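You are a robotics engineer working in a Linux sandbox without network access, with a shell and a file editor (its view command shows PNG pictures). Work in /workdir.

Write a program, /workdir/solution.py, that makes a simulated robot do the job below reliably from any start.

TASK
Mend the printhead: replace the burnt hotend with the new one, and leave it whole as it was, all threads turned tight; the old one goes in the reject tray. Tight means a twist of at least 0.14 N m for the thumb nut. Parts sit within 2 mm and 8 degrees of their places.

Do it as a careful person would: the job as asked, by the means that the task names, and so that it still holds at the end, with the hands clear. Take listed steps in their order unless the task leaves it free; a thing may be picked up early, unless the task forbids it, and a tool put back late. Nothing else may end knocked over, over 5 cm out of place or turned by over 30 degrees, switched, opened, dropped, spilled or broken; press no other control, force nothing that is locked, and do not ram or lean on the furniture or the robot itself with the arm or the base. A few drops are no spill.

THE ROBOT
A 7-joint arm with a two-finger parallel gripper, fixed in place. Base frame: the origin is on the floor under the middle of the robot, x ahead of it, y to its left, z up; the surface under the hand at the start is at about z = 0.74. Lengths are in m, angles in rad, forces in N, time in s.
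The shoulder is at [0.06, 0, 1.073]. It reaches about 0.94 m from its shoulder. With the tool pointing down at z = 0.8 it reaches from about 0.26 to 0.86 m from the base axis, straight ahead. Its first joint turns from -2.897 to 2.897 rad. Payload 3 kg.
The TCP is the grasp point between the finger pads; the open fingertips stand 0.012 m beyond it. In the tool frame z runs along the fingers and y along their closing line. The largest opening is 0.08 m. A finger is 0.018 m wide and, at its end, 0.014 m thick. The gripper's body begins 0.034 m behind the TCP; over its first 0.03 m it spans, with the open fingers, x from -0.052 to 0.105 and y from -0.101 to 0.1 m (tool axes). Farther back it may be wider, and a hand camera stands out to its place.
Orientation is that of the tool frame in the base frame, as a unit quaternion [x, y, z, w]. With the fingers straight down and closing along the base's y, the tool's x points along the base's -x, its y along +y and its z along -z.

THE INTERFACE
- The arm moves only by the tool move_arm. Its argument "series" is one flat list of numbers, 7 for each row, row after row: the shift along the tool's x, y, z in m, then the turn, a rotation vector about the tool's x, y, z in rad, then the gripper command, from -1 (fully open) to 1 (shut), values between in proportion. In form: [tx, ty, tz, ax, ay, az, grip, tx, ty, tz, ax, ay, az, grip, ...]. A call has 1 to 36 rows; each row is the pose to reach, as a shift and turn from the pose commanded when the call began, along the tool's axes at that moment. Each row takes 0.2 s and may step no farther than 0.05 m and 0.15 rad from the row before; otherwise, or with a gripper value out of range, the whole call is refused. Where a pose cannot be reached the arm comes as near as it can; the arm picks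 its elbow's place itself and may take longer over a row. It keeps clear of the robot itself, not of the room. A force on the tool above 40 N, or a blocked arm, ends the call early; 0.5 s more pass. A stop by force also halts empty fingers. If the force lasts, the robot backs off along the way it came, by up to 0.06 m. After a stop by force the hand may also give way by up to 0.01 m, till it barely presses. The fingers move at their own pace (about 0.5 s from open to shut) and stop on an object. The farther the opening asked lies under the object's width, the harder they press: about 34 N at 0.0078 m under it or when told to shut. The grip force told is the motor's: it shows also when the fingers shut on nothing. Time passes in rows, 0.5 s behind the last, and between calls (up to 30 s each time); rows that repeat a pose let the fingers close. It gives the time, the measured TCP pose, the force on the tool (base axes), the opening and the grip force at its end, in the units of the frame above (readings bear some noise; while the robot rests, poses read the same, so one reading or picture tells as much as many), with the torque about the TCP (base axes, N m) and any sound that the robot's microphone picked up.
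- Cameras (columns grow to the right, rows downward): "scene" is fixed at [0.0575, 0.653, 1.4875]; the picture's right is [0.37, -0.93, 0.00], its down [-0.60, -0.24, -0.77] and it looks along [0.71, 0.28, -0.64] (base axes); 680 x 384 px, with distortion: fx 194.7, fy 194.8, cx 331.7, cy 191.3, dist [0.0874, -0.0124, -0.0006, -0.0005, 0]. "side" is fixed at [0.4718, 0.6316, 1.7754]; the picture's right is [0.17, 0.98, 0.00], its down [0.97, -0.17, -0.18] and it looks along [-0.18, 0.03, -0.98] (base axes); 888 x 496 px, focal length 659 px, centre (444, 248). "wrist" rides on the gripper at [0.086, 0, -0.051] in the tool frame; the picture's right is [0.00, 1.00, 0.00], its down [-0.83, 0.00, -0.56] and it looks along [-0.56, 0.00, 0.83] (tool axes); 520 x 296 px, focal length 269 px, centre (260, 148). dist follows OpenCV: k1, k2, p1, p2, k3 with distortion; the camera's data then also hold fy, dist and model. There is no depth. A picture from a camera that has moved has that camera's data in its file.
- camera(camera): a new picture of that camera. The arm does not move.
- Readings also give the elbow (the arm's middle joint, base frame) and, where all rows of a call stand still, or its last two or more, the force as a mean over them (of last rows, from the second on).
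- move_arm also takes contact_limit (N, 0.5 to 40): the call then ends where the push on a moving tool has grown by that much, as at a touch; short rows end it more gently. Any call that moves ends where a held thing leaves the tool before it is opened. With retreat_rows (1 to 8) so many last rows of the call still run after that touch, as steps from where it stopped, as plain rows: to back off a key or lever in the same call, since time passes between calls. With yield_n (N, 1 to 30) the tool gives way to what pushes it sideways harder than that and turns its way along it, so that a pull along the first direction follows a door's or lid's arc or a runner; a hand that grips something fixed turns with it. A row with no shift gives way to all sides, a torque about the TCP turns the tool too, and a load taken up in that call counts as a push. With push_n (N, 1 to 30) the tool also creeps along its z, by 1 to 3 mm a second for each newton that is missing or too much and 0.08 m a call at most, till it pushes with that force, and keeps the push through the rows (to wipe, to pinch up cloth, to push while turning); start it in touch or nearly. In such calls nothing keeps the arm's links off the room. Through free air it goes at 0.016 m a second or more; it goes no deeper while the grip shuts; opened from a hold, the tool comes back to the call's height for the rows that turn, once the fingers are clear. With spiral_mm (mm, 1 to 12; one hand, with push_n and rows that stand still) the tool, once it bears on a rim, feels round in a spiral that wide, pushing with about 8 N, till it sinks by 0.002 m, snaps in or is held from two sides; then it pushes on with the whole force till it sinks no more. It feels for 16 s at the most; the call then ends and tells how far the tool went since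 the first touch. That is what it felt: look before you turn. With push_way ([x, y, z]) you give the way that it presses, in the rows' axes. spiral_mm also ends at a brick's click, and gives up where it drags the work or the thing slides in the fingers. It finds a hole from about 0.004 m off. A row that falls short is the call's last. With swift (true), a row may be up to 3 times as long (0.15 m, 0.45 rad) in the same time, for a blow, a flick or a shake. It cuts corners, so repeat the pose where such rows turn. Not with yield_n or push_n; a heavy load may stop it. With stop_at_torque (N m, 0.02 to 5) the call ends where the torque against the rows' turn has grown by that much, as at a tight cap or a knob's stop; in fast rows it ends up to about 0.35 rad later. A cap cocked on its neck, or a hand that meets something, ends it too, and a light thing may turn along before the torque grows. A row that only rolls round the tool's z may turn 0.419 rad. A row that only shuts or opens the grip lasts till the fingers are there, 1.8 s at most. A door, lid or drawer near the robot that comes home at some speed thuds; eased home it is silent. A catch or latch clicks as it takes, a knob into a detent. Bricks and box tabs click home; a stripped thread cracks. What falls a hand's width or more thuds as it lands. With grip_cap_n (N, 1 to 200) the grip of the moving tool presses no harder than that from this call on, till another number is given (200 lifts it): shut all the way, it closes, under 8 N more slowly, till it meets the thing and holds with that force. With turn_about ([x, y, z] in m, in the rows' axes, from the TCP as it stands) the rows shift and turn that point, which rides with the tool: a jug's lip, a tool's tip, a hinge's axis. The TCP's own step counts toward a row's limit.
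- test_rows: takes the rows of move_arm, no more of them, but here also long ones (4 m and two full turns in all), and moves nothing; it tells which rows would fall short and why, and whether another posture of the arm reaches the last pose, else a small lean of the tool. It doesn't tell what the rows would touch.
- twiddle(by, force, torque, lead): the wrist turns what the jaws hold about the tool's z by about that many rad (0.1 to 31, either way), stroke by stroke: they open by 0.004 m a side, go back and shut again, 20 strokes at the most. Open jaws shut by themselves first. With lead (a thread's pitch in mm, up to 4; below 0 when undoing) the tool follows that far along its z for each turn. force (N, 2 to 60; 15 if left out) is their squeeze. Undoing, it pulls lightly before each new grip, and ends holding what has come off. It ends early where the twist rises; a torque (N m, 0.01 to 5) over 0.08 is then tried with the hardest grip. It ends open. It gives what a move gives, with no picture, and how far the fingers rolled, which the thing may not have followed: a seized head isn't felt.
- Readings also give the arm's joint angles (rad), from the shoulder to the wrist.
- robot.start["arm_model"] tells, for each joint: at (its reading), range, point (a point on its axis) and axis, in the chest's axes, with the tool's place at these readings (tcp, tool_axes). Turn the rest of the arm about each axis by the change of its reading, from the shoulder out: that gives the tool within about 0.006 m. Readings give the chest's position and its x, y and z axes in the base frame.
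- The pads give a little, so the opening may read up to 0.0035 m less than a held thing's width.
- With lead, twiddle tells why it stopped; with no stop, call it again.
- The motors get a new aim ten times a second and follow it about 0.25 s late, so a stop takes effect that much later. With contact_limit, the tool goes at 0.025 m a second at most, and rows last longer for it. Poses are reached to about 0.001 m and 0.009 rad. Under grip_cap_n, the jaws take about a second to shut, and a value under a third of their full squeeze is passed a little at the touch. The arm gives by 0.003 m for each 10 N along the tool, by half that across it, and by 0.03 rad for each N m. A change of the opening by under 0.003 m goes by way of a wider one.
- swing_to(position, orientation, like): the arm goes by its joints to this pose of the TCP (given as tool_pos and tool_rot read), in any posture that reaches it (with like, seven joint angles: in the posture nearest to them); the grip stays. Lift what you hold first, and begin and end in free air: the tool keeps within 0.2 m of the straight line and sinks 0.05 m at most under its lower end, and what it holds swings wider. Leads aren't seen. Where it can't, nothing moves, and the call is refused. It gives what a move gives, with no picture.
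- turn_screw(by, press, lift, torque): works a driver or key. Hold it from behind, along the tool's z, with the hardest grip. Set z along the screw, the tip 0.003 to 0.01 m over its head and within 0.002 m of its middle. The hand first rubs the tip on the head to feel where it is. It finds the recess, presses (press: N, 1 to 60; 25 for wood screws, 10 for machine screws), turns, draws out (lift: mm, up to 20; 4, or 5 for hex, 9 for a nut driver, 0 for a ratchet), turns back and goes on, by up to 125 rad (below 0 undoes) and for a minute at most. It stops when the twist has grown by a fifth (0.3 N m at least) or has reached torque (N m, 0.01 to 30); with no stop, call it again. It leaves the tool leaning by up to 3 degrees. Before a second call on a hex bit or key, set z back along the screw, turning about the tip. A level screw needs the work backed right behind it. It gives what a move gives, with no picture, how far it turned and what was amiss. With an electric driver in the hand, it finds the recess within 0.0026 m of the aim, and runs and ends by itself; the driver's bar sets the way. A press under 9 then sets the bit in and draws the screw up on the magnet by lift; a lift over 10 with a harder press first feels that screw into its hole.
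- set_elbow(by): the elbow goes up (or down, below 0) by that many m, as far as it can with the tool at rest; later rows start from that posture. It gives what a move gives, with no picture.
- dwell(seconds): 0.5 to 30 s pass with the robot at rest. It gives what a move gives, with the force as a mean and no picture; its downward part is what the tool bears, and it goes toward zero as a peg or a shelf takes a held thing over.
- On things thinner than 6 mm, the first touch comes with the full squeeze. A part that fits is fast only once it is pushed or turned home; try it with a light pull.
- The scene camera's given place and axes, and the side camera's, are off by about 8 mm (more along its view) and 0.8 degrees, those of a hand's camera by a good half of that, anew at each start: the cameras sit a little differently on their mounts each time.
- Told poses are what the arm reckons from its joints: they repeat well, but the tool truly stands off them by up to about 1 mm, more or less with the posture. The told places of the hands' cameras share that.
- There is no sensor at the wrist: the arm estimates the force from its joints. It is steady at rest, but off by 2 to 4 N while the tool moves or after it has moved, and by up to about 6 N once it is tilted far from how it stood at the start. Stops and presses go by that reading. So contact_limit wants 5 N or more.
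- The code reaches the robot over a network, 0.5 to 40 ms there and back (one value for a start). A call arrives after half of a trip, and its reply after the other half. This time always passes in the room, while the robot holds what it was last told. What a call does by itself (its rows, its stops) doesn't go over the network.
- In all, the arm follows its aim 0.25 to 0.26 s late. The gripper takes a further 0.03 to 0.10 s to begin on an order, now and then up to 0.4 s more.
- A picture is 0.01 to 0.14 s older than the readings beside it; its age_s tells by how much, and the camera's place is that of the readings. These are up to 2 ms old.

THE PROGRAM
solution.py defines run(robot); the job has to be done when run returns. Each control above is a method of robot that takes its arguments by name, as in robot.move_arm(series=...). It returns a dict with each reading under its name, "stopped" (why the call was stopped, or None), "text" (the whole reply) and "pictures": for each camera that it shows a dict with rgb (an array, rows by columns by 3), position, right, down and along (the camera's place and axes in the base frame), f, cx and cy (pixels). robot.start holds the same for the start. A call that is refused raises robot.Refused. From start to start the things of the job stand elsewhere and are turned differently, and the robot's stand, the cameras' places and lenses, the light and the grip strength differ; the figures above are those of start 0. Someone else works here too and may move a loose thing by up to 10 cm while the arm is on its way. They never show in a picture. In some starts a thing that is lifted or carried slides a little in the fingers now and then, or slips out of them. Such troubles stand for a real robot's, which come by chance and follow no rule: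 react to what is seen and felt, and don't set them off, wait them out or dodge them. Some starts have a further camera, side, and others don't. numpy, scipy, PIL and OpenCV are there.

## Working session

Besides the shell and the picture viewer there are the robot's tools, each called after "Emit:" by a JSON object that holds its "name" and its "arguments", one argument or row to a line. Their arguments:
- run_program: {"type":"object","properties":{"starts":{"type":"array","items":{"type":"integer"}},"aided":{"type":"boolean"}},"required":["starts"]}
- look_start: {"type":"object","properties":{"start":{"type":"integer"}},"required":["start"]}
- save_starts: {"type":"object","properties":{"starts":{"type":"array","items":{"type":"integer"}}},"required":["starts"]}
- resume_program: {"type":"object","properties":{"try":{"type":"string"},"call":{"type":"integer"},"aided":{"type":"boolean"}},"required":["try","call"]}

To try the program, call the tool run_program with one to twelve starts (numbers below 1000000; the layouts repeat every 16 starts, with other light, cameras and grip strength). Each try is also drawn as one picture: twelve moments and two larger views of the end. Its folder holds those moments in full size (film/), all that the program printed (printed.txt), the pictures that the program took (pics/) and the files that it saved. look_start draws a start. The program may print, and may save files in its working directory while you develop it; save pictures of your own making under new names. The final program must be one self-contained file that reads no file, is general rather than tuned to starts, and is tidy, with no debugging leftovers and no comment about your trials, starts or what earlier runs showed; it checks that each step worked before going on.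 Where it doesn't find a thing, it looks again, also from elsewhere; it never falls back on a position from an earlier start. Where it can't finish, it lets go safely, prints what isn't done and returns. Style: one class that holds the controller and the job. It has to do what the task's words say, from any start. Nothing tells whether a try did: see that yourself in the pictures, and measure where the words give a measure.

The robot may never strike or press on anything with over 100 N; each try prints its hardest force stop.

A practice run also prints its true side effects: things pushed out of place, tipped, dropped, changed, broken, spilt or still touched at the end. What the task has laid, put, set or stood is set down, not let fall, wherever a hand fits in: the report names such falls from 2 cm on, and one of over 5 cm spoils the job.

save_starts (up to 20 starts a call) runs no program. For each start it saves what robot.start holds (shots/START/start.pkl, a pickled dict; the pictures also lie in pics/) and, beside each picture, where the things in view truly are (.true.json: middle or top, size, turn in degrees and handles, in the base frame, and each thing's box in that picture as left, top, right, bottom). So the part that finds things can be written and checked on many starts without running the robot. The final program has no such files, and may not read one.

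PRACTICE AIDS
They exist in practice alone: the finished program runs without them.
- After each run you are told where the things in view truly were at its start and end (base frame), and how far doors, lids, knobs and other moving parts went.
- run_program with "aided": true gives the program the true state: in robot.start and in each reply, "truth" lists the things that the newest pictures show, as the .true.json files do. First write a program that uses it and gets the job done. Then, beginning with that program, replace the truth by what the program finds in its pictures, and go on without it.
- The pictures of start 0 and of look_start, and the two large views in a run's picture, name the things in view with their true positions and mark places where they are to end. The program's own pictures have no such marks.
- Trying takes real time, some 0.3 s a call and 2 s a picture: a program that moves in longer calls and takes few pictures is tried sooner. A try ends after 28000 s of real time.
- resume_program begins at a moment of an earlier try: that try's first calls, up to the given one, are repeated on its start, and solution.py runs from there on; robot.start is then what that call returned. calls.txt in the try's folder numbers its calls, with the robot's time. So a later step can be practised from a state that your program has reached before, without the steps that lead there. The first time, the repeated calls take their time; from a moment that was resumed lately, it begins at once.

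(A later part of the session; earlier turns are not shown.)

```bash
cd /workdir && ls && cat build.sh && wc -l src/*.py && cat src/a_vision.py
```

```text
build.sh
dev
final.py
mont.py
pics
runs
shots
solution.py
src
src_v1
src_v2
start0
util.py
#!/bin/bash
cd /workdir
cat src/a_vision.py src/b_plan.py src/c_job.py > final.py
if [ "$1" = final ]; then cp final.py solution.py; else cat final.py dev/rec.py > solution.py; fi
python3 -c "import solution"
  511 src/a_vision.py
  424 src/b_plan.py
  823 src/c_job.py
 1758 total
"""Mends the printhead: takes it apart, swaps the burnt hotend for the new one and builds it up again.

Things are found by fitting solid models to the wrist camera's pictures. Grasps, views and
places are chosen against a height map of the bench. Poses are 4 x 4 matrices in the base frame.
"""
from itertools import product
from types import SimpleNamespace as Record

import cv2
import numpy as np
from scipy import ndimage
from scipy.optimize import least_squares
from scipy.spatial.transform import Rotation

MM = 0.001
DEG = np.pi / 180
OTHER, WOOD, TEAL, RED, ORANGE, BLACK, STEEL = range(7)


# ---------------------------------------------------------------- poses

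def pose(position=(0, 0, 0), turn=(0, 0, 0)):
    matrix = np.eye(4)
    matrix[:3, :3] = cv2.Rodrigues(np.asarray(turn, float))[0]
    matrix[:3, 3] = position
    return matrix


def inverse(matrix):
    result = np.eye(4)
    result[:3, :3] = matrix[:3, :3].T
    result[:3, 3] = -matrix[:3, :3].T @ matrix[:3, 3]
    return result


def apply(matrix, points):
    return np.asarray(points, float) @ matrix[:3, :3].T + matrix[:3, 3]


def shifted(matrix, shift):
    return pose(shift) @ matrix


def nudged(matrix, step):
    """The pose moved in its own axes by three shifts in mm and three turns in degrees."""
    return matrix @ pose(np.multiply(step[:3], MM), np.multiply(step[3:], DEG))


def unit(vectors):
    return vectors / (np.linalg.norm(vectors, axis=-1, keepdims=True) + 1e-12)


def heading(matrix):
    return np.arctan2(matrix[1, 0] - matrix[0, 1], matrix[0, 0] + matrix[1, 1])


def distance(first, second):
    return np.linalg.norm(first[:3, 3] - second[:3, 3])


def angle_between(first, second):
    return np.arccos(np.clip((np.trace(first[:3, :3].T @ second[:3, :3]) - 1) / 2, -1, 1))


# ---------------------------------------------------------------- solid models, sizes in mm

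def prism(outline, low, high, colour, axis=2, rims=(True, True), creases=True, flare=0.0):
    """A convex solid. Each edge is a row of: its two ends, and the normals of its two faces."""
    outline = np.asarray(outline, float)
    count = len(outline)
    bottom = np.c_[outline, np.full(count, low)] * MM
    top = np.c_[outline, np.full(count, high)] * MM
    bottom[outline[:, 1] > 0, 1] += flare * MM
    side = unit(np.cross(np.roll(bottom, -1, 0) - bottom, top - bottom))
    up = np.tile([0, 0, 1.0], (count, 1))
    edges = [np.stack([bottom, top, side, np.roll(side, 1, 0)], 1)]
    for wanted, rim, normal in zip(rims, (bottom, top), (-up, up)):
        if wanted:
            edges.append(np.stack([rim, np.roll(rim, -1, 0), side, normal], 1))
    edges = np.concatenate(edges)
    order = np.roll([0, 1, 2], axis + 1)
    return Record(corners=np.r_[bottom, top][:, order], colour=colour, edges=edges[:, :, order],
                  sharp=(np.arange(len(edges)) >= count) | creases,
                  normals=np.r_[side, -up[:1], up[:1]][:, order],
                  levels=np.r_[(side * bottom).sum(1), -low * MM, high * MM])


def box(x, y, z, colour, **options):
    (x0, x1), (y0, y1) = sorted(x), sorted(y)
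    return prism([(x0, y0), (x1, y0), (x1, y1), (x0, y1)], *z, colour, **options)


def cut_box(half_x, half_y, cut, z, colour, **options):
    x, y = half_x, half_y
    outline = [(cut - x, -y), (x - cut, -y), (x, cut - y), (x, y - cut),
               (x - cut, y), (cut - x, y), (-x, y - cut), (-x, cut - y)]
    return prism(outline, *z, colour, **options)


def rod(centre, radius, span, colour, sides=16, **options):
    angles = np.arange(sides) * 2 * np.pi / sides
    outline = np.add(centre, radius * np.c_[np.cos(angles), np.sin(angles)])
    return prism(outline, *span, colour, creases=False, **options)


def moved(solid, matrix):
    edges = solid.edges @ matrix[:3, :3].T
    edges[:, :2] += matrix[:3, 3]
    normals = solid.normals @ matrix[:3, :3].T
    return Record(corners=apply(matrix, solid.corners), colour=solid.colour, edges=edges, sharp=solid.sharp,
                  normals=normals, levels=solid.levels + normals @ matrix[:3, 3])


def build(solids, spacing=1.5):
    """A model made of solids, with points sampled along its edges."""
    edges = np.concatenate([solid.edges for solid in solids])
    along = edges[:, 1] - edges[:, 0]
    length = np.linalg.norm(along, axis=1)
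    counts = np.where(length < 0.3 * MM, 0, np.maximum(1, np.round(length / (spacing * MM)))).astype(int)
    index = np.repeat(np.arange(len(edges)), counts)
    share = np.concatenate([(np.arange(count) + 0.5) / max(count, 1) for count in counts])
    corners = np.concatenate([solid.corners for solid in solids])
    return Record(solids=solids, points=edges[index, 0] + along[index] * share[:, None],
                  tangents=unit(along)[index], faces=edges[index, 2:],
                  sharp=np.concatenate([solid.sharp for solid in solids])[index],
                  corners=corners, middle=(corners.min(0) + corners.max(0)) / 2,
                  normals=np.concatenate([solid.normals for solid in solids]),
                  levels=np.concatenate([solid.levels for solid in solids]),
                  starts=np.cumsum([0] + [len(solid.levels) for solid in solids[:-1]]))


TOP = dict(rims=(False, True))
SIDES = (1, -1)
STUDS = [(35, -23), (-35, 23)]
FAN_PINS = list(product((16, -16), repeat=2))

NEST = build(
    [box((-52, 52), (-53, 47), (0, 19), STEEL, **TOP), box((-74, 74), (-13, 8), (0, 4.5), STEEL, **TOP),
     box((-44, 44), (-40, 38), (19, 22), BLACK), box((-10.2, 10.2), (-24.8, -16.3), (22, 27.6), BLACK),
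     box((-6.2, 6.2), (18.6, 23.4), (22, 29.6), BLACK)]
    + [rod(stud, 6.5, (22, 42), BLACK, **TOP) for stud in STUDS]
    + [rod(stud, 2.5, (42, 57), OTHER, 12, **TOP) for stud in STUDS]
    + [rod((x, y - 7), 3.1, (22, 47.3), BLACK, 12, **TOP) for x, y in FAN_PINS]
    + [rod((x, y - 7), 1.5, (47.3, 54), BLACK, 8, **TOP) for x, y in FAN_PINS]
    + [box((9 * s, 22 * s), (15.2, 26.8), (22, 36.8), BLACK) for s in SIDES]
    + [rod((16 * s, 21), 1.9, (36.8, 47.4), BLACK, 8, **TOP) for s in SIDES]
    + [box((10.7 * s, 12.6 * s), (-20, -15.3), (22, 33), BLACK) for s in SIDES]
    + [box((6.2 * s, 9 * s), (18.6, 23.4), (22, 36), BLACK) for s in SIDES])
NUT = build([rod((0, 0), 6.5, (0, 17.5), ORANGE), rod((0, 0), 10.7, (17.5, 28.5), BLACK, 24),
             rod((0, 0), 2.7, (28.4, 28.5), OTHER, 12, **TOP)], 1.0)
COWL = build(
    [cut_box(26.4, 36.9, 6.5, (0, 19), TEAL)] + [rod(stud, 7.4, (0, 4.4), TEAL) for stud in STUDS]
    + [box((-17, 17), (6.2 * k - 1.5, 6.2 * k + 1.5), (18.9, 19), OTHER, **TOP) for k in range(-4, 5)])
FAN = build(
    [cut_box(19.8, 19.8, 1.5, (0, 10), BLACK, creases=False), rod((0, 0), 18, (-0.05, 10.05), OTHER, 32),
     rod((0, 0), 7.7, (10, 10.1), STEEL, 24, **TOP)]
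    + [rod(pin, 1.9, (-0.05, 10.05), OTHER, 8) for pin in FAN_PINS], 1.0)
CLAMP = build(
    [box((-9, 9), (-5.9, 5.9), (5.5, 13), ORANGE, creases=False)]
    + [box((9 * s, 21.9 * s), (-5.9, 5.9), (0, 13), ORANGE) for s in SIDES]
    + [rod((16 * s, 0), 2.7, (0, 13), OTHER, 12) for s in SIDES], 1.0)
NEW_HOTEND = build(
    [box((-10, 10), (-25.8, -15), (-7.8, 7.8), STEEL), rod((0, 0), 1.5, (-32, -29), ORANGE, 8, axis=1)]
    + [rod((0, 0), radius, span, colour, 24, axis=1) for radius, span, colour in (
        (3.7, (-29, -25.8), ORANGE), (11, (-12, 13), RED), (8, (13, 18.2), RED), (6, (18.2, 24.1), RED),
        (8, (24.1, 28.2), RED), (4, (28.2, 30.2), BLACK))], 1.0)
BURNT_HOTEND = build([Record(**{**vars(solid), "colour": BLACK}) for solid in NEW_HOTEND.solids], 1.0)
FINS = [rod((0, 0), 11.2, (y - 2, y + 2), OTHER, 24, axis=1) for y in (-7, 0, 7)]
TRAY = build(
    [box((-57, 57), (-39.5, 39.5), (0, 4), RED, rims=(False, False), creases=False)]
    + [box((57 * s, 60 * s), (-39.5, 39.5), (0, 22.5), RED, creases=False, **TOP) for s in SIDES]
    + [box((-57, 57), (39.5 * s, 42.5 * s), (0, 22.5), RED, creases=False, **TOP) for s in SIDES], 3.0)
BOARD = build(
    [box((-58, 58), (-48, 48), (0, 10), WOOD)]
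    + [box((11 * s, 47 * s), (-13, -9), (10, 14), WOOD) for s in SIDES]
    + [box((x0 * s, x1 * s), (27.5, 31.5), (10, top), WOOD)
       for s in SIDES for x0, x1, top in ((11, 22, 24), (22, 36, 18), (36, 47, 24))], 2.5)
FINGER = build([box((-9, 9), (0, 14), (-34, 11.5), OTHER, flare=18), box((-11, 11), (0, 40), (-40, -12), OTHER)])


# ---------------------------------------------------------------- pictures

def classify(image):
    """Labels each pixel by its colour, taken relative to the wood of the bench."""
    logs = np.log(image + 4)
    redness, blueness, light = logs[..., 0] - logs[..., 1], logs[..., 2] - logs[..., 1], logs.mean(2)
    woody = (redness > 0.08) & (redness < 0.4) & (blueness < -0.15) & (blueness > -0.55) & (light > 3.9)
    if woody.any():
        redness = redness - np.median(redness[woody]) + 0.19
        blueness = blueness - np.median(blueness[woody]) - 0.30
        light = light - np.median(light[woody])
    rules = [(TEAL, (redness < -0.17) & (blueness > -0.3)),
             (ORANGE, ((redness > 0.45) & (blueness < -0.5)) | (blueness < -0.65)),
             (RED, (redness > 0.5) | ((redness > 0.33) & (blueness > -0.12))),
             (WOOD, (redness > 0.07) & (blueness < -0.14) & (light > -0.95)),
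             (BLACK, light < -0.55)]
    return np.select([rule for _, rule in rules], [label for label, _ in rules], STEEL).astype(np.uint8)


def edge_maps(image):
    """How near each pixel is to an edge, for four directions of the edge's normal."""
    light = cv2.GaussianBlur(np.log(image + 20), (0, 0), 0.7)
    across, down = (cv2.Sobel(light, cv2.CV_32F, *order) / 8 for order in ((1, 0), (0, 1)))
    maps = []
    for angle in np.arange(4) * np.pi / 4:
        cos, sin = float(np.cos(angle)), float(np.sin(angle))
        strength = np.abs(cos * across + sin * down).mean(2) - np.abs(cos * down - sin * across).mean(2)
        maps.append(cv2.GaussianBlur(np.clip(strength / 0.03 - 0.3, 0, 1), (0, 0), 1.0))
    return np.array(maps)


def direction_bins(normals):
    return np.round(np.arctan2(normals[..., 1], normals[..., 0]) / (np.pi / 4)).astype(int) % 4


def make_view(picture, correction, fingers=()):
    told = pose(picture["position"])
    told[:3, :3] = Rotation.from_matrix(np.c_[picture["right"], picture["down"], picture["along"]]).as_matrix()
    image = cv2.GaussianBlur(picture["rgb"].astype(np.float32), (0, 0), 0.6)
    return Record(told=told, pose=told @ correction, focal=picture["f"], image=image, fingers=list(fingers),
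                  centre=np.array([picture["cx"], picture["cy"]]) - 0.5, labels=classify(image),
                  edges=edge_maps(image))


def corrected(view, correction):
    return Record(**{**vars(view), "pose": view.told @ correction})


def project(view, points):
    local = (points - view.pose[:3, 3]) @ view.pose[:3, :3]
    return view.centre + view.focal * local[..., :2] / np.maximum(local[..., 2:], 0.005)


def ray(view, pixel):
    return unit((pixel - view.centre) / view.focal @ view.pose[:3, :2].T + view.pose[:3, 2])


def at_height(view, pixel, height):
    direction = ray(view, pixel)
    return view.pose[:3, 3] + direction * (height - view.pose[2, 3]) / min(direction[2], -0.05)


def in_picture(view, pixels, border=0):
    size = np.array(view.labels.shape[::-1])
    return ((pixels >= border) & (pixels <= size - 1 - border)).all(-1)


def cast(model, origins, directions):
    """For rays in the model's frame: the way to each face's plane, and into and out of each solid."""
    rate = directions @ model.normals.T + 1e-12
    ways = (model.levels - origins @ model.normals.T - 0.15 * MM) / rate
    enter = np.maximum.reduceat(np.where(rate < 0, ways, 0), model.starts, axis=1)
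    leave = np.minimum.reduceat(np.where(rate > 0, ways, 9), model.starts, axis=1)
    return ways, np.maximum(enter, 0), leave


def hidden(model, placed, points, eye):
    """Which of the points the model hides from the eye."""
    points, eye = apply(inverse(placed), points), apply(inverse(placed), eye)
    _, enter, leave = cast(model, points, unit(eye - points))
    return (leave > enter).any(1)


def edges_towards(model, eye):
    """The numbers of the edge points that the model shows to an eye, which is given in its own frame."""
    first, second = (model.faces * unit(eye - model.points)[:, None]).sum(2).T
    index = np.flatnonzero((first * second < 0) | (model.sharp & (np.minimum(first, second) > 0.15)))
    return index[~hidden(model, np.eye(4), model.points[index], eye)]


def visible_edges(view, model, placed, others=()):
    """The model's edge points that show in the view, with their pixels and the edges' normals there."""
    eye, points = view.pose[:3, 3], apply(placed, model.points)
    pixels = project(view, points)
    index = edges_towards(model, apply(inverse(placed), eye))
    index = index[in_picture(view, pixels[index], 3)]
    for other in others:
        index = index[~hidden(*other, points[index], eye)]
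    ahead = project(view, apply(placed, model.points[index] + 0.1 * MM * model.tangents[index]))
    return model.points[index], pixels[index], unit(ahead - pixels[index])[:, ::-1] * [1, -1]


def match_edges(view, model, placed, others, reach):
    """Looks across each visible edge, up to reach pixels far, for the edge in the picture."""
    points, pixels, normals = visible_edges(view, model, placed, [*others, *view.fingers])
    if not len(points):
        return Record(points=points, pixels=pixels, normals=normals, weights=np.zeros(0))
    steps = np.arange(-reach - 1.5, reach + 1.6, 0.5)
    profile = 0
    for side in (-1, 0, 1):
        grid = (pixels + side * normals[:, ::-1] * [1, -1])[:, None] + normals[:, None] * steps[:, None]
        profile = profile + cv2.remap(view.image, grid.astype(np.float32), None, cv2.INTER_LINEAR,
                                      borderMode=cv2.BORDER_REPLICATE) / 3
    slope = np.linalg.norm(profile[:, 2:] - profile[:, :-2], axis=2)
    contrast = slope / (profile[:, 1:-1].mean(2) + 25)
    peak = (slope[:, 1:-1] >= slope[:, 2:]) & (slope[:, 1:-1] > slope[:, :-2])
    merit = peak * np.minimum(contrast[:, 1:-1], 0.35) * np.exp(-0.5 * (steps[2:-2] / (0.75 * reach)) ** 2)
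    rows, best, found = np.arange(len(points)), merit.argmax(1) + 1, merit.max(1) > 0
    before, middle, after = (slope[rows, best + k] for k in (-1, 0, 1))
    offset = steps[best + 1] + found * 0.25 * (before - after) / np.minimum(before - 2 * middle + after, -1e-6)
    return Record(points=points, pixels=pixels + normals * offset[:, None], normals=normals,
                  weights=found * np.clip((contrast[rows, best] - 0.05) / 0.15, 0, 1))


def adjust(scene, doubt, reaches):
    """Fits unknowns to the pictures' edges; scene(unknowns) lists (view, model, pose, things in the way).

    doubt is the spread expected of each unknown. Returns the unknowns and the share of edges found.
    """
    doubt = np.asarray(doubt, float)
    state = np.zeros(len(doubt))

    def misses(scaled):
        return np.concatenate([
            ((project(view, apply(placed, edges.points)) - edges.pixels) * edges.normals).sum(1)
            for (view, _, placed, _), edges in zip(scene(scaled * doubt), found)])

    for reach in reaches:
        found = [match_edges(*link, reach) for link in scene(state * doubt)]
        weights = np.concatenate([edges.weights for edges in found])
        if len(weights) < 12:
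            return state * doubt, 0.0
        for _ in range(2):
            miss = misses(state)
            slopes = np.stack([misses(state + step) - miss for step in 1e-3 * np.eye(len(state))], 1) / 1e-3
            trust = weights / (1 + (miss / max(0.4, reach / 4)) ** 2)
            state = state - np.linalg.solve(slopes.T @ (slopes * trust[:, None]) + np.eye(len(state)),
                                            slopes.T @ (trust * miss) + state)
    return state * doubt, float(np.mean(np.minimum(2 * weights, 1) * (np.abs(misses(state)) < 1)))


def refine(views, model, placed, doubt, others=(), reaches=(4, 3, 2, 1.5), axes=None):
    """The pose that fits the views best, and the share of edges found.

    doubt holds three shifts in mm and three turns in degrees, along the base's axes or the given ones.
    """
    axes = pose(apply(placed, model.middle)) if axes is None else axes

    def trial(step):
        return nudged(axes, step) @ inverse(axes) @ placed

    step, support = adjust(lambda step: [(view, model, trial(step), others) for view in views], doubt, reaches)
    return trial(step), support


def slid(view, model, placed, others, play):
    """The pose moved across the view, by up to play pixels, to where most of its edges are met."""
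    _, pixels, normals = visible_edges(view, model, placed, [*others, *view.fingers])
    shifts = np.array(list(product(range(-play, play + 1), repeat=2)))
    cells = np.round(pixels).astype(int)[:, None] + shifts + play
    edges = np.pad(view.edges, ((0, 0), (play, play), (play, play)))
    met = edges[direction_bins(normals)[:, None], cells[..., 1], cells[..., 0]].sum(0)
    best = shifts[np.argmax(met - 0.02 * np.linalg.norm(shifts, axis=1))]
    middle = apply(placed, model.middle)
    return shifted(placed, at_height(view, project(view, middle) + best, middle[2]) - middle)


def best_fit(view, model, starts, doubt, others=(), play=6):
    """Refines each of several starting poses in one view, and returns the best with its support."""
    fits = [refine([view], model, slid(view, model, start, others, play), doubt, others) for start in starts]
    return max(fits, key=lambda fit: fit[1])


def steadied(view, model, placed, before, fixed=None):
    """The fitted pose moved along the line of sight, where one view tells little, back towards the one before.

    With fixed, it is the move along that direction that is taken back.
    """
    middle = apply(placed, model.middle)
    sight = unit(middle - view.pose[:3, 3])
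    fixed = sight if fixed is None else fixed
    drift = (middle - apply(before, model.middle)) @ fixed / (sight @ fixed)
    return shifted(placed, -sight * np.clip(drift, -2.5 * MM, 2.5 * MM))


def paint(view, model, placed, canvas, origin=0, label=None):
    """Draws the model's colours, or one label for all of it, on the canvas."""
    solids = [(apply(placed, solid.corners), label or solid.colour) for solid in model.solids]
    solids.sort(key=lambda solid: solid[0][:, 2].max())
    for corners, colour in solids:
        if colour != OTHER and ((corners - view.pose[:3, 3]) @ view.pose[:3, 2]).min() > 0.005:
            hull = cv2.convexHull(np.round((project(view, corners) - origin) * 8).astype(np.int32))
            cv2.fillConvexPoly(canvas, hull, int(colour), shift=3)
    return canvas


def silhouettes(view, things, grow=0):
    canvas = np.zeros_like(view.labels)
    for thing in things:
        paint(view, *thing, canvas, label=1)
    return cv2.dilate(canvas, np.ones((2 * grow + 1,) * 2, np.uint8)) > 0


def unexplained(view, others):
    """The view's labels without the fingers, and without what the other things account for."""
    labels = np.where(silhouettes(view, view.fingers, 5), OTHER, view.labels).astype(np.uint8)
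    for other in others:
        expected = paint(view, *other, np.zeros_like(labels))
        for colour in set(np.unique(expected)) - {OTHER, WOOD}:
            near = cv2.dilate((expected == colour).astype(np.uint8), np.ones((7, 7), np.uint8)) > 0
            labels[near & ((labels == colour) | (colour == TEAL))] = OTHER
    return labels


def template(view, model, placed, colour, origin, size):
    """What the model would show: for each colour, the pixels that should and should not have it."""
    drawn = paint(view, model, placed, np.zeros((size, size), np.uint8), origin)
    inside = (drawn > 0).astype(np.uint8)
    ring = cv2.dilate(inside, np.ones((9, 9), np.uint8)) - cv2.dilate(inside, np.ones((3, 3), np.uint8))
    layers = {label: (drawn == label).astype(np.float32) for label in set(np.unique(drawn)) - {OTHER}}
    layers[colour] = layers.get(colour, 0) - ring.astype(np.float32)
    layers[WOOD] = -(cv2.erode(inside, np.ones((3, 3), np.uint8)) * (drawn != ORANGE)).astype(np.float32)
    return layers, max(int(inside.sum()), 1)


def edge_template(view, model, placed, origin, size):
    _, pixels, normals = visible_edges(view, model, placed)
    cells = np.clip(np.round(pixels - origin).astype(int), 0, size - 1)
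    layers = np.zeros((4, size, size), np.float32)
    layers[direction_bins(normals), cells[:, 1], cells[:, 0]] = 1
    return dict(enumerate(layers)), max(len(cells), 1)


def colour_maps(labels):
    maps = {label: (labels == label).astype(np.float32) for label in range(WOOD, STEEL + 1)}
    maps[BLACK] += 0.5 * maps[STEEL]
    return maps


def likeness(view, maps, model, colour, placed, anchor, play):
    """How well the model's template matches the maps at best, and at which pixel near the anchor.

    With no colour given, the maps and the template are those of edges.
    """
    reach = np.abs(project(view, apply(placed, model.corners)) - anchor).max()
    half = int(min(reach, 250)) + 6
    size = 2 * half + 1
    if colour is None:
        layers, area = edge_template(view, model, placed, anchor - half, size)
    else:
        layers, area = template(view, model, placed, colour, anchor - half, size)
    window = np.array([[1, 0, half + play - anchor[0]], [0, 1, half + play - anchor[1]]], float)
    scores = sum(cv2.matchTemplate(cv2.warpAffine(maps[key], window, (size + 2 * play,) * 2, flags=cv2.INTER_NEAREST),
                                   layer, cv2.TM_CCORR) for key, layer in layers.items())
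    _, score, _, corner = cv2.minMaxLoc(scores)
    return score / area, anchor + corner - play


def pixel_of(view, point):
    return np.round(project(view, point)).astype(int)


def agreement(view, thing, placed, others):
    """How well the view's colours bear out that the thing stands at this pose, from -1 to 1."""
    maps, anchor = colour_maps(unexplained(view, others)), pixel_of(view, apply(placed, thing.model.middle))
    return likeness(view, maps, thing.model, thing.colour, placed, anchor, 1)[0]


def blotchiness(view, model, poses):
    """For each pose, how unevenly coloured the model's faces would be in the view; 1 for the most even."""
    covered = silhouettes(view, [(model, placed) for placed in poses], 2) & ~silhouettes(view, view.fingers, 3)
    colours, rays = np.log(view.image[covered] + 10), ray(view, np.argwhere(covered)[:, ::-1])
    spreads = []
    for back in map(inverse, poses):
        ways, enter, leave = cast(model, apply(back, view.pose[:3, 3]), rays @ back[:3, :3].T)
        depth = np.where(leave > enter, enter, 9).min(1, keepdims=True)
        faces = np.where(depth[:, 0] < 9, np.abs(ways - depth).argmin(1), -1)
        spreads.append(1e-6 + sum(colours[faces == face].var(0).sum() * np.mean(faces == face)
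                                  for face in np.unique(faces)))
    return np.array(spreads) / min(spreads)


def search(view, thing, rests, others, oddness):
    """Poses at which the thing may stand: coloured things are told by their colours, wooden ones by their edges."""
    labels = unexplained(view, others)
    if thing.colour == WOOD:
        maps = view.edges * cv2.erode((labels == WOOD).astype(np.uint8), np.ones((7, 7), np.uint8))
        colour, evidence = None, maps.sum(0)
    else:
        maps = colour_maps(labels)
        colour, evidence = thing.colour, (labels == thing.colour).astype(np.float32)
    core = np.concatenate([solid.corners for solid in thing.model.solids if solid.colour == thing.colour])
    middle = (core.min(0) + core.max(0)) / 2
    height = apply(rests[0], middle)[2]
    scale = view.focal / np.linalg.norm(at_height(view, view.centre, height) - view.pose[:3, 3])
    spread = 0.35 * scale * np.linalg.norm(core - middle, axis=1).max()
    blobs = cv2.GaussianBlur(evidence, (0, 0), spread) - 0.8 * cv2.GaussianBlur(evidence, (0, 0), 2.5 * spread)
    peaks = np.argwhere((blobs == ndimage.maximum_filter(blobs, int(2 * spread) + 3)) & (blobs > 0.01))[:, ::-1]
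    promise = np.array([blobs[y, x] - oddness(at_height(view, (x, y), height)) for x, y in peaks])
    anchors = [peaks[k] for k in np.argsort(-promise)[:4] if np.isfinite(promise[k])]
    results = []
    for anchor, rest in product(anchors, rests):
        centre = apply(rest, middle)
        placed = shifted(rest, at_height(view, anchor, centre[2]) - centre)
        score, pixel = likeness(view, maps, thing.model, colour, placed, anchor, int(1.6 * spread) + 3)
        point = at_height(view, pixel, centre[2])
        results.append((score - oddness(point), shifted(rest, point - centre)))
    return sorted(results, key=lambda result: -result[0])


def recognise(view, thing, rests, others=(), oddness=lambda point: 0.0):
    """The best supported of the likeliest poses, with a merit of up to 2; no pose where nothing fits.

    rests lists the poses to try, apart from the place on the bench; oddness tells what speaks against a place.
    """
    best = (0.55, None)
    for score, start in search(view, thing, rests, others, oddness)[:6]:
        placed, support = best_fit(view, thing.model, [start], (5, 5, 1, 1, 1, 6), others, 3)
        if score > 0.2 and score + support > best[0]:
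            best = (score + support, placed)
    return best
```

```bash
cd /workdir && cat src/b_plan.py
```

```text
# ---------------------------------------------------------------- the arm and the hand

BENCH = 0.74
SHOULDER = np.array([0.06, 0.0, 1.073])
LONGEST = 0.715
WRIST_ROLL = (-3.35, 1.8)
TIP = 12.7 * MM
WIDEST = 0.08
DOWN = pose(turn=(0, np.pi, 0))
HALF_TURN = pose(turn=(0, 0, np.pi))
CAMERA = np.array([0.086, 0.0, -0.05])
SIGHT = np.array([-0.56, 0.0, 0.83])


def grid(*spans):
    return np.stack(np.meshgrid(*spans), -1).reshape(-1, len(spans))


def ring(radius, z):
    return [(radius * np.cos(a), radius * np.sin(a), z) for a in np.arange(0, 2 * np.pi, 0.2)]


HAND = MM * np.concatenate(
    [grid(np.linspace(-33, 33, 9), np.linspace(-103, 103, 25), [-34]),
     grid([-33, 33], np.linspace(-103, 103, 9), [-65, -100]), grid([-52], [-30, 0, 30], [-45, -100]),
     grid(np.linspace(40, 106, 9), np.linspace(-18, 18, 5), [-34]), grid([106], [-18, 18], [-75]),
     ring(90, -130), ring(90, -210)])


def finger_points(width, opening):
    """Points on the fingers' lower faces, over their whole way from the opening to the width."""
    across = np.linspace(-9 * MM, 9 * MM, 7)
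    ends = grid(across, np.linspace(width / 2, opening / 2 + 14 * MM, 8), [TIP])
    backs = grid(across, [opening / 2 + 14 * MM], np.linspace(-0.034, TIP, 9))
    backs[:, 1] += 0.4 * (TIP - backs[:, 2])
    finger = np.r_[ends, backs]
    return np.r_[finger, finger * [1, -1, 1]]


def tool_pose(state):
    """The pose for a state: position, yaw about the vertical, and tilt about the tool's x and y."""
    return pose(state[:3], (0, 0, state[3])) @ DOWN @ pose(turn=(state[4], state[5], 0))


def path_through(tools):
    """Closely spaced poses on the way through these."""
    states = [tool_state(tool) for tool in tools]
    return [tool_pose(state) for start, end in zip(states, states[1:]) for state in np.linspace(
        start, end, int(np.linalg.norm(end[:3] - start[:3]) / 0.01 + np.linalg.norm(end[3:] - start[3:]) / 0.1) + 2)]


def wrist_of(tool):
    return tool[:3, 3] - 0.207 * tool[:3, 2] - SHOULDER


def bearing_of(tool):
    wrist = wrist_of(tool)
    return np.arctan2(wrist[1], wrist[0])


def wrist_roll(tool):
    middle = np.mean(WRIST_ROLL)
    return middle + (bearing_of(tool) - heading(tool @ DOWN) - middle + np.pi) % (2 * np.pi) - np.pi


def tool_state(tool):
    yaw = bearing_of(tool) - wrist_roll(tool)
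    tilt = cv2.Rodrigues((DOWN @ pose(turn=(0, 0, -yaw)) @ tool)[:3, :3].copy())[0].ravel()
    return np.r_[tool[:3, 3], yaw, tilt[:2]]


def stretch_of(tool):
    """How far the arm has to stretch from its shoulder to its wrist."""
    wrist = wrist_of(tool)
    along = wrist @ tool[:3, 2]
    return np.hypot(along, np.linalg.norm(wrist - along * tool[:3, 2]) - 0.088)


def reachable(tool, limit=LONGEST):
    return (stretch_of(tool) < limit and np.hypot(*wrist_of(tool)[:2]) > 0.3
            and WRIST_ROLL[0] < wrist_roll(tool) < WRIST_ROLL[1])


def drawn_in(tool):
    """The pose moved towards the robot, to where the hand can take any turn."""
    outward = (tool[:3, 3] - SHOULDER) * [1, 1, 0]
    return shifted(tool, -unit(outward) * max(0.0, np.linalg.norm(outward) - 0.6))


def lean_of(tool):
    return np.arccos(np.clip(-tool[2, 2], -1, 1))


def count_near(tool, others, within):
    return sum(distance(tool, other) < within and angle_between(tool, other) < 0.25 for other in others)


def backed(tool, length):
    return tool @ pose((0, 0, -length))


def raised(tool, height):
    return shifted(tool, (0, 0, height))


# ---------------------------------------------------------------- the height map, in the head's frame

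MAP_X = np.arange(-450, 450) * MM
MAP_Y = np.arange(-400, 350) * MM


def map_cells(points):
    columns = np.clip(np.round((points[..., 0] - MAP_X[0]) / MM).astype(int), 0, len(MAP_X) - 1)
    rows = np.clip(np.round((points[..., 1] - MAP_Y[0]) / MM).astype(int), 0, len(MAP_Y) - 1)
    return rows, columns


def disc(radius):
    return cv2.getStructuringElement(cv2.MORPH_ELLIPSE, (2 * radius + 1,) * 2)


def chart_bench(views, head, things):
    """Heights of all but the known things: none on bare wood, a slope for the leaflet, a step elsewhere."""
    points = apply(head, grid(MAP_X, MAP_Y, [0.0])).reshape(len(MAP_Y), len(MAP_X), 3)
    bare = np.zeros(points.shape[:2], bool)
    paper = np.zeros_like(bare)
    for view in views:
        known, covered = silhouettes(view, things, 4), silhouettes(view, view.fingers, 5)
        wood = cv2.morphologyEx(((view.labels == WOOD) | known).astype(np.uint8), cv2.MORPH_CLOSE, disc(1))
        sheet = cv2.morphologyEx(((view.labels == STEEL) & ~known & ~covered).astype(np.uint8),
                                 cv2.MORPH_OPEN, disc(3))
        pixels = project(view, points).astype(np.float32)
        bare |= cv2.remap(cv2.erode(wood * ~covered, disc(1)), pixels, None, cv2.INTER_NEAREST) > 0
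        paper |= cv2.remap(sheet, pixels, None, cv2.INTER_NEAREST) > 0
    behind = np.maximum.accumulate(paper & (MAP_Y > 0.03)[:, None], axis=0).astype(np.uint8)
    behind = cv2.morphologyEx(behind, cv2.MORPH_CLOSE, np.ones((1, 121), np.uint8))
    return np.maximum(~bare * 0.028, np.minimum(2 * MM * behind.cumsum(0), 0.28)).astype(np.float32)


def add_things(bench, head, things):
    heights = np.zeros_like(bench)
    solids = [apply(inverse(head) @ placed, solid.corners) for model, placed in things for solid in model.solids]
    for corners in sorted(solids, key=lambda corners: corners[:, 2].max()):
        hull = cv2.convexHull(np.stack(map_cells(corners)[::-1], 1).astype(np.int32))
        cv2.fillConvexPoly(heights, hull, float(corners[:, 2].max()))
    lean, heights = cv2.erode(heights, disc(1)), np.maximum(heights, bench)
    return Record(back=inverse(head), lean=lean, exact=heights, tight=cv2.dilate(heights, disc(1)),
                  snug=cv2.dilate(heights, disc(3)), wide=cv2.dilate(heights, disc(5)))


def gap(ground, heights, tool, points):
    """The least height of the tool's points above one of the ground's maps."""
    local = apply(ground.back @ tool, points)
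    return (local[:, 2] - heights[map_cells(local)]).min()


# ---------------------------------------------------------------- finding a part that may lie any way up

DIRECTIONS = np.array([(np.sqrt(1 - z * z) * np.cos(2.4 * k), np.sqrt(1 - z * z) * np.sin(2.4 * k), z)
                       for k, z in enumerate(np.linspace(-0.997, 0.997, 300))], np.float32)
SAMPLES = 64
# For each round of the search: blur in pixels, poses kept, trials for each, and their spread in degrees and mm.
ROUNDS = [(4, 1500, 8, 25, 6), (4, 1000, 8, 20, 4), (4, 800, 10, 14, 3), (3, 600, 12, 12, 2.5), (2, 400, 16, 9, 2),
          (2, 300, 16, 7, 1.5), (1, 200, 20, 5, 1.2), (1, 150, 20, 4, 1), (0, 100, 30, 3, 0.7), (0, 80, 30, 2, 0.5)]


def thinned(values):
    return values[np.linspace(0, len(values) - 1, SAMPLES).astype(int)]


def aspects_of(model):
    """What the model shows from each direction: points on its edges, a step along these, and points on its faces."""
    radius = np.linalg.norm(model.corners - model.middle, axis=1).max()
    square, rows = grid(*[np.linspace(-radius, radius, 40)] * 2), []
    colours = np.array([solid.colour for solid in model.solids])
    for direction in DIRECTIONS:
        eye = model.middle + 0.17 * direction
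        rays = unit(model.middle + square @ np.linalg.svd(direction[None])[2][1:] - eye)
        _, enter, leave = cast(model, eye, rays)
        depths = np.where(leave > enter, enter, np.inf)
        shown, hits = edges_towards(model, eye), np.flatnonzero(np.isfinite(depths).any(1))
        edges, faces = thinned(shown), thinned(hits)
        points = [model.points[edges], model.points[edges] + MM * model.tangents[edges],
                  eye + rays[faces] * depths[faces].min(1, keepdims=True)]
        rows.append((np.concatenate(points) - model.middle, colours[depths[faces].argmin(1)], len(shown), len(hits)))
    points, colours, lengths, areas = map(np.array, zip(*rows))
    return Record(points=points.astype(np.float32), colours=colours,
                  lengths=np.sqrt(lengths / lengths.mean()), areas=areas / areas.mean())


def evidence_maps(view, others, blur):
    """What speaks for each colour, and then for each direction of an edge, at each pixel."""
    fresh, labels = unexplained(view, others), view.labels
    maps = [np.where(labels == WOOD, -1.0, 0.0)]
    maps += [np.select([fresh == colour, labels == colour, labels == WOOD, (labels == STEEL) & (colour == BLACK)],
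                       [1.0, 0.2, -0.9, 0.0], -0.5) for colour in range(WOOD, STEEL + 1)]
    edges = np.array([cv2.dilate(layer, disc(blur)) for layer in view.edges])
    maps = [cv2.GaussianBlur(layer, (0, 0), 0.5 + 0.7 * blur) for layer in [*maps, *edges - np.roll(edges, 2, 0) / 2]]
    return np.pad(maps * ~silhouettes(view, view.fingers, 3), ((0, 0), (1, 1), (1, 1))).astype(np.float32)


def evidence_for(view, maps, aspects, axes, middles):
    """How well the view bears out each of many poses, given by their axes and the places of the model's middle."""
    axes = (view.pose[:3, :3].T @ axes).astype(np.float32)
    middles = apply(inverse(view.pose), middles).astype(np.float32)[:, None]
    aspect = ((middles @ axes)[:, 0] @ DIRECTIONS.T).argmin(1)
    local = aspects.points[aspect] @ axes.transpose(0, 2, 1) + middles
    pixels = local[..., :2] / np.maximum(local[..., 2:], 0.005) * view.focal + (view.centre + 1.5).astype(np.float32)
    edges, ahead, faces = np.split(pixels, 3, 1)
    layers = STEEL + 1 + direction_bins((ahead - edges)[..., ::-1] * np.float32([1, -1]))

    def mean(layer, points):
        columns, rows = (np.clip(points[..., k], 0, maps.shape[2 - k] - 1).astype(int) for k in (0, 1))
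        return maps[layer, rows, columns].mean(1)

    return (mean(layers, edges) * aspects.lengths[aspect]
            + mean(aspects.colours[aspect], faces) * aspects.areas[aspect])


def misfit(ground, model, axes, middles):
    """For each of many poses, how far the model would sink into the ground or float above it."""
    local = thinned(model.points - model.middle) @ (ground.back[:3, :3] @ axes).transpose(0, 2, 1)
    local += apply(ground.back, middles)[:, None]
    gaps = local[..., 2] - ground.lean[map_cells(local)]
    return 150 * np.clip(-2 * MM - gaps, 0, 0.01).mean(1) + 10 * np.maximum(0, gaps.min(1) - 4 * MM)


def likely_poses(views, part, others, ground, near):
    """Distinct poses near the point that the views bear out best, found by letting random ones climb."""
    model, chance = part.model, np.random.default_rng(int(views[-1].image.sum()))
    aspects = aspects_of(build(model.solids + FINS, 1.0) if part.rolls else model)
    maps = {blur: [evidence_maps(view, others, blur) for view in views] for blur in {row[0] for row in ROUNDS}}

    def rate(blur):
        count = len(axes) // 3000 + 1
        return np.concatenate([
            np.mean([evidence_for(*seen, aspects, *batch) for seen in zip(views, maps[blur])], axis=0)
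            - misfit(ground, model, *batch)
            for batch in zip(np.array_split(axes, count), np.array_split(middles, count))])

    axes = Rotation.from_quat(chance.normal(size=(60000, 4))).as_matrix()
    middles = np.r_[near[:2], BENCH + 0.04] + chance.uniform(-1, 1, (len(axes), 3)) * (0.045, 0.045, 0.036)
    scores = rate(ROUNDS[0][0])
    for blur, kept, trials, turn, shift in ROUNDS:
        parents = np.repeat(np.argsort(-scores)[:kept], trials)
        steps = chance.normal(size=(len(parents), 6)) * chance.uniform(0.2, 1.2, (len(parents), 1))
        steps[::trials] = 0
        axes = Rotation.from_rotvec(steps[:, 3:] * turn * DEG).as_matrix() @ axes[parents]
        middles = middles[parents] + steps[:, :3] * shift * MM
        scores = rate(blur)
        best = scores.reshape(kept, trials).argmax(1) + np.arange(kept) * trials
        axes, middles, scores = axes[best], middles[best], scores[best]
    poses = []
    for k in np.argsort(-scores):
        placed = pose(middles[k], Rotation.from_matrix(axes[k]).as_rotvec()) @ pose(-model.middle)
        if not any(count_near(placed @ twin, poses, 3 * MM) for twin in part.twins):
            poses.append(placed)
    return poses[:12]


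def clearest(views, model, starts, others):
    """The pose, refined from one of the starts, that fits the views' edges and faces best, with its support."""
    fits = [refine(views, model, start, (3, 3, 3, 10, 10, 10), others, (5, 4, 3, 2, 1.5)) for start in starts]
    most = max(support for _, support in fits)
    poses, supports = zip(*[fit for fit in fits if fit[1] > most - 0.2])
    best = np.argmax(supports - np.mean([blotchiness(view, model, poses) for view in views], axis=0))
    return poses[best], supports[best]


def find_pose(views, part, others, ground, near):
    """The part's pose near the point and its support, from a first view and two close ones."""
    placed, _ = clearest(views[-2:], part.model, likely_poses(views, part, others, ground, near), others)
    middle = part.model.middle
    return clearest(views[-2:], part.model, [placed @ pose(middle) @ lie @ pose(-middle) for lie in part.lies], others)


# ---------------------------------------------------------------- the parts and the ways to hold them

THREAD_PITCH = 0.8 * MM
THREAD_LENGTH = 4.9 * MM
TIGHT = 0.26


def turns(axis, count, whole=2 * np.pi):
    return [pose(turn=np.eye(3)[axis] * whole * k / count) for k in range(count)]


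def pinch(centre, axis, width, depths, flat=True, cost=0.0):
    """A way to grip, in mm: where, the closing line, and how far beyond that point the fingertips may go."""
    return Record(centre=np.multiply(centre, MM), axis=np.asarray(axis, float), width=width * MM,
                  depths=np.multiply(depths, MM), flat=flat, cost=cost)


def round_pinches(centre, axis, width, depths, cost=0.0):
    return [pinch(centre, turn[:3, 0], width, depths, False, cost) for turn in turns(axis, 24, np.pi)]


def make_part(name, model, colour, seat, grip, width, squeeze, entry, pinches, lies, topples, twins,
              across=np.pi / 2, short=0.0, shallower=0.0, spins=1, rolls=False, length=1.0, clarity=0.62):
    """A part of the head, in mm.

    grip is where the fingertips go on it, and across the hand's yaw there; in the head they stay
    shallower by so much. It meets its guides entry above its seat, and is let go short above it.
    lies are the ways that it may lie, and twins the turns that leave its shape the same. topples are
    the leans in degrees beyond which it falls on its side and on its top; it stands length times as
    firmly along its x. clarity is the share of its edges that a picture must bear out.
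    """
    tool = pose(np.multiply(grip, MM) + [0, 0, TIP], (0, 0, across)) @ DOWN
    return Record(name=name, model=model, colour=colour, seat=pose(np.multiply(seat, MM)), grip=tool,
                  width=width * MM, squeeze=squeeze, entry=entry * MM, short=short * MM,
                  shallower=shallower * MM, pinches=pinches, lies=lies, topples=np.multiply(topples, DEG),
                  twins=twins, stances=twins, spins=turns(2, spins), rolls=rolls, length=length, clarity=clarity,
                  placed=None, seated=False, sure=False)


def make_parts():
    x, y, z = np.eye(3)
    holds = round_pinches((0, 0, 23), 2, 21.4, (8, 6, 4.5)) + round_pinches((0, 0, 19), 2, 21.4, (4.5,), 1)
    holds.append(pinch((0, 0, 14.25), z, 28.5, (4, 1), cost=1))
    nuts = [make_part(name, NUT, BLACK, (*stud, 46.4), (0, 0, 16.8), 21.4, 20, 10.6, holds,
                      [np.eye(4), pose(turn=77 * DEG * x), pose(turn=np.pi * x)], (16, 118), turns(2, 12),
                      short=THREAD_LENGTH / MM, spins=12)
            for name, stud in zip(("front thumb nut", "rear thumb nut"), STUDS)]
    cowl = make_part("cowl", COWL, TEAL, (0, 0, 42), (0, 0, 5.3), 52.8, 20, 15,
                     [pinch((0, offset, 9.5), x, 52.8, (4, 0), cost=abs(offset) / 10) for offset in (0, 5, -5)]
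                     + [pinch((offset, 0, 9.5), y, 73.8, (4, 0), cost=1.5) for offset in (0, 11, -11)],
                     turns(0, 2), (55, 95), turns(2, 2), clarity=0.85)
    fan = make_part("fan", FAN, BLACK, (0, -7, 47.3), (0, 0, 2.5), 39.6, 18, 6.7,
                    [pinch(5 * z + offset * np.cross(axis, z), axis, 39.6, (2.5, 0, -3), cost=abs(offset) / 30)
                     for axis in (x, y) for offset in (0, 14, -14)] + [pinch((0, 0, 5), z, 10, (2.5, 0))],
                    turns(0, 4), (65, 101), turns(2, 4))
    clamp = make_part("clamp", CLAMP, ORANGE, (0, 21, 37), (2.5, 0, 8), 11.8, 18, 10.4,
                      [pinch((0, 0, 6.5), x, 43.8, (3, 0, -3))]
                      + [pinch((offset, 0, 6.5), axis, width, (3, 0, -3), cost=abs(offset) / 30)
                         for offset in (2.5, 15, -15) for axis, width in ((y, 11.8), (z, 13))],
                      turns(0, 4), (30, 120), turns(2, 2), across=0.0, short=2.8, shallower=2.4, length=3.7)
    holds = [pinch((0, -0.9, 0), y, 62.2, (5, 2.5, -4.3), cost=0.6)]
    holds += [pinch((0, offset, 0), axis, width, (3, 0), cost=cost)
              for offset, cost in ((-21.5, 0.4), (-26.5, 0.8)) for axis, width in ((x, 20), (z, 15.6))]
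    for offset, width in ((-5, 22), (3, 22), (10, 22), (16, 22), (23.5, 16)):
        holds += round_pinches((0, offset, 0), 1, width, (4, 2.5), abs(offset + 5) / 30)
    burnt, new = (make_part(name, model, colour, (0, 0, 36), (0, -5, -3.2), 22, 32, 6, holds,
                            turns(1, 6, np.pi), (30, 180), turns(1, 2), rolls=True)
                  for name, model, colour in (("burnt hotend", BURNT_HOTEND, BLACK), ("new hotend", NEW_HOTEND, RED)))
    burnt.stances = turns(1, 24)
    return nuts, cowl, fan, clamp, burnt, new


def lowest(model, placed):
    return apply(placed, model.corners)[:, 2].min()


def rests_of(model, lies, floors, count=24):
    """The model in each of its lies, at several yaws, with its lowest point on each floor."""
    turned = [spin @ lie for lie in lies for spin in turns(2, count)]
    return [raised(rest, floor - lowest(model, rest)) for floor in floors for rest in turned]


def usual_grasps(part, placed):
    """The grips in which the part, standing at that pose, can go into the head or come out of it."""
    lift = part.shallower if part.seated else 0.0
    grips = [(pose(turn=(0, roll * DEG, 0)) @ spin @ raised(part.grip, lift) @ flip, abs(roll) / 20)
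             for roll in (0, 6, -6, 12, -12)[:5 if part.rolls else 1]
             for spin in part.spins for flip in (np.eye(4), HALF_TURN)]
    return [Record(tool=placed @ grip, in_hand=inverse(grip), width=part.width,
                   opening=opening_for(part.width), cost=cost, usual=True) for grip, cost in grips]


def other_grasps(part):
    """Any grips on the part where it lies, the most promising first; it is taken to turn square to the pads."""
    ways = []
    for hold in part.pinches:
        axis = part.placed[:3, :3] @ hold.axis
        slope, level = np.arcsin(np.clip(axis[2], -1, 1)), unit(axis * [1, 1, 0])
        slopes = [slope] if abs(slope) < 30 * DEG else []
        if hold.flat:
            slopes += [value * DEG for value in (0, 15, -15) if 3 < abs(slope / DEG - value) < 30 and value * slope >= 0]
        lines = [level * np.cos(value) + (0, 0, np.sin(value)) for value in slopes]
        skews = (0, 6, -6, 12, -12) if hold.width > 0.03 else (0, 12, -12, 24, -24)
        ways += [(hold.cost + 0.5 * rank + 3 * abs(line[2]) + 0.02 * abs(pitch) + 0.04 * abs(skew) + 0.1 * abs(slide)
                  + (6 - play) / 6, hold, axis, line, skew * DEG, sign, pitch * DEG, slide * MM, depth, play * MM)
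                 for line, skew, sign, pitch, slide, (rank, depth), play in product(
                     lines, skews, SIDES, (-20, -10, 0, 12, 24, 32, 40, 47), (0, 4, -4) if hold.flat else (0,),
                     enumerate(hold.depths), (5.5, 3))]
    for cost, hold, axis, line, skew, sign, pitch, slide, depth, play in sorted(ways, key=lambda way: way[0]):
        centre, line = apply(part.placed, hold.centre), apply(pose(turn=(0, 0, skew)), line)
        tool, along = pose(centre), unit(line * line[2] - [0, 0, 1])
        tool[:3, :3] = np.c_[np.cross(sign * line, along), sign * line, along]
        tool = tool @ pose(turn=(0, pitch, 0))
        tool = tool @ pose((slide, 0, depth - TIP + hold.width / 2 * abs(axis @ tool[:3, 2])))
        if abs(slide) + hold.width / 2 * abs(axis @ tool[:3, 0]) > 9 * MM or not reachable(tool):
            continue
        x, y, z = apply(inverse(tool) @ part.placed, part.model.points).T
        between = y[(np.abs(x) < 10.5 * MM) & (z < TIP)]
        if len(between) and np.ptp(between) + 2 * play < WIDEST:
            tool = tool @ pose((0, (between.min() + between.max()) / 2, 0))
            squared = pose(centre, np.cross(axis, line)) @ pose(-centre) @ part.placed
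            yield Record(tool=tool, in_hand=inverse(tool) @ squared, width=min(hold.width, np.ptp(between)),
                         opening=np.ptp(between) + 2 * play, cost=cost, usual=False)


TILTS = grid(np.arange(-15, 16, 5), np.arange(-40, 56, 5)) * DEG
UPWARDS = np.array([tool_pose([0, 0, 0, 0, *tilt])[2, :3] for tilt in TILTS])


def part_lean(part, ups):
    """How far the part leans, as it bears on its toppling, given the upward directions in its own frame."""
    return np.arccos(np.clip(unit(ups / [part.length, 1, 1])[..., 2], -1, 1))


def stance_costs(part, grasp):
    """For each tilt of the hand, how badly it suits to set the part down upright; endless where it can't."""
    bottom = (apply(grasp.in_hand, part.model.corners) @ UPWARDS.T).min(0)
    fingers = (finger_points(grasp.width, grasp.width + 0.01) @ UPWARDS.T).min(0)
    clear = (fingers > bottom + 1.5 * MM) & ((HAND @ UPWARDS.T).min(0) > bottom + 5 * MM)
    ups = np.array([UPWARDS @ (grasp.in_hand @ stance)[:3, :3] for stance in part.stances])
    costs = np.arccos(np.clip(ups[..., 2], -1, 1)) + np.searchsorted(part.topples, part_lean(part, ups))
    return np.where(clear, 6 * costs.min(0) + np.linalg.norm(TILTS, axis=1), np.inf)


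def opening_for(width):
    return min(width + 0.011, WIDEST)
```

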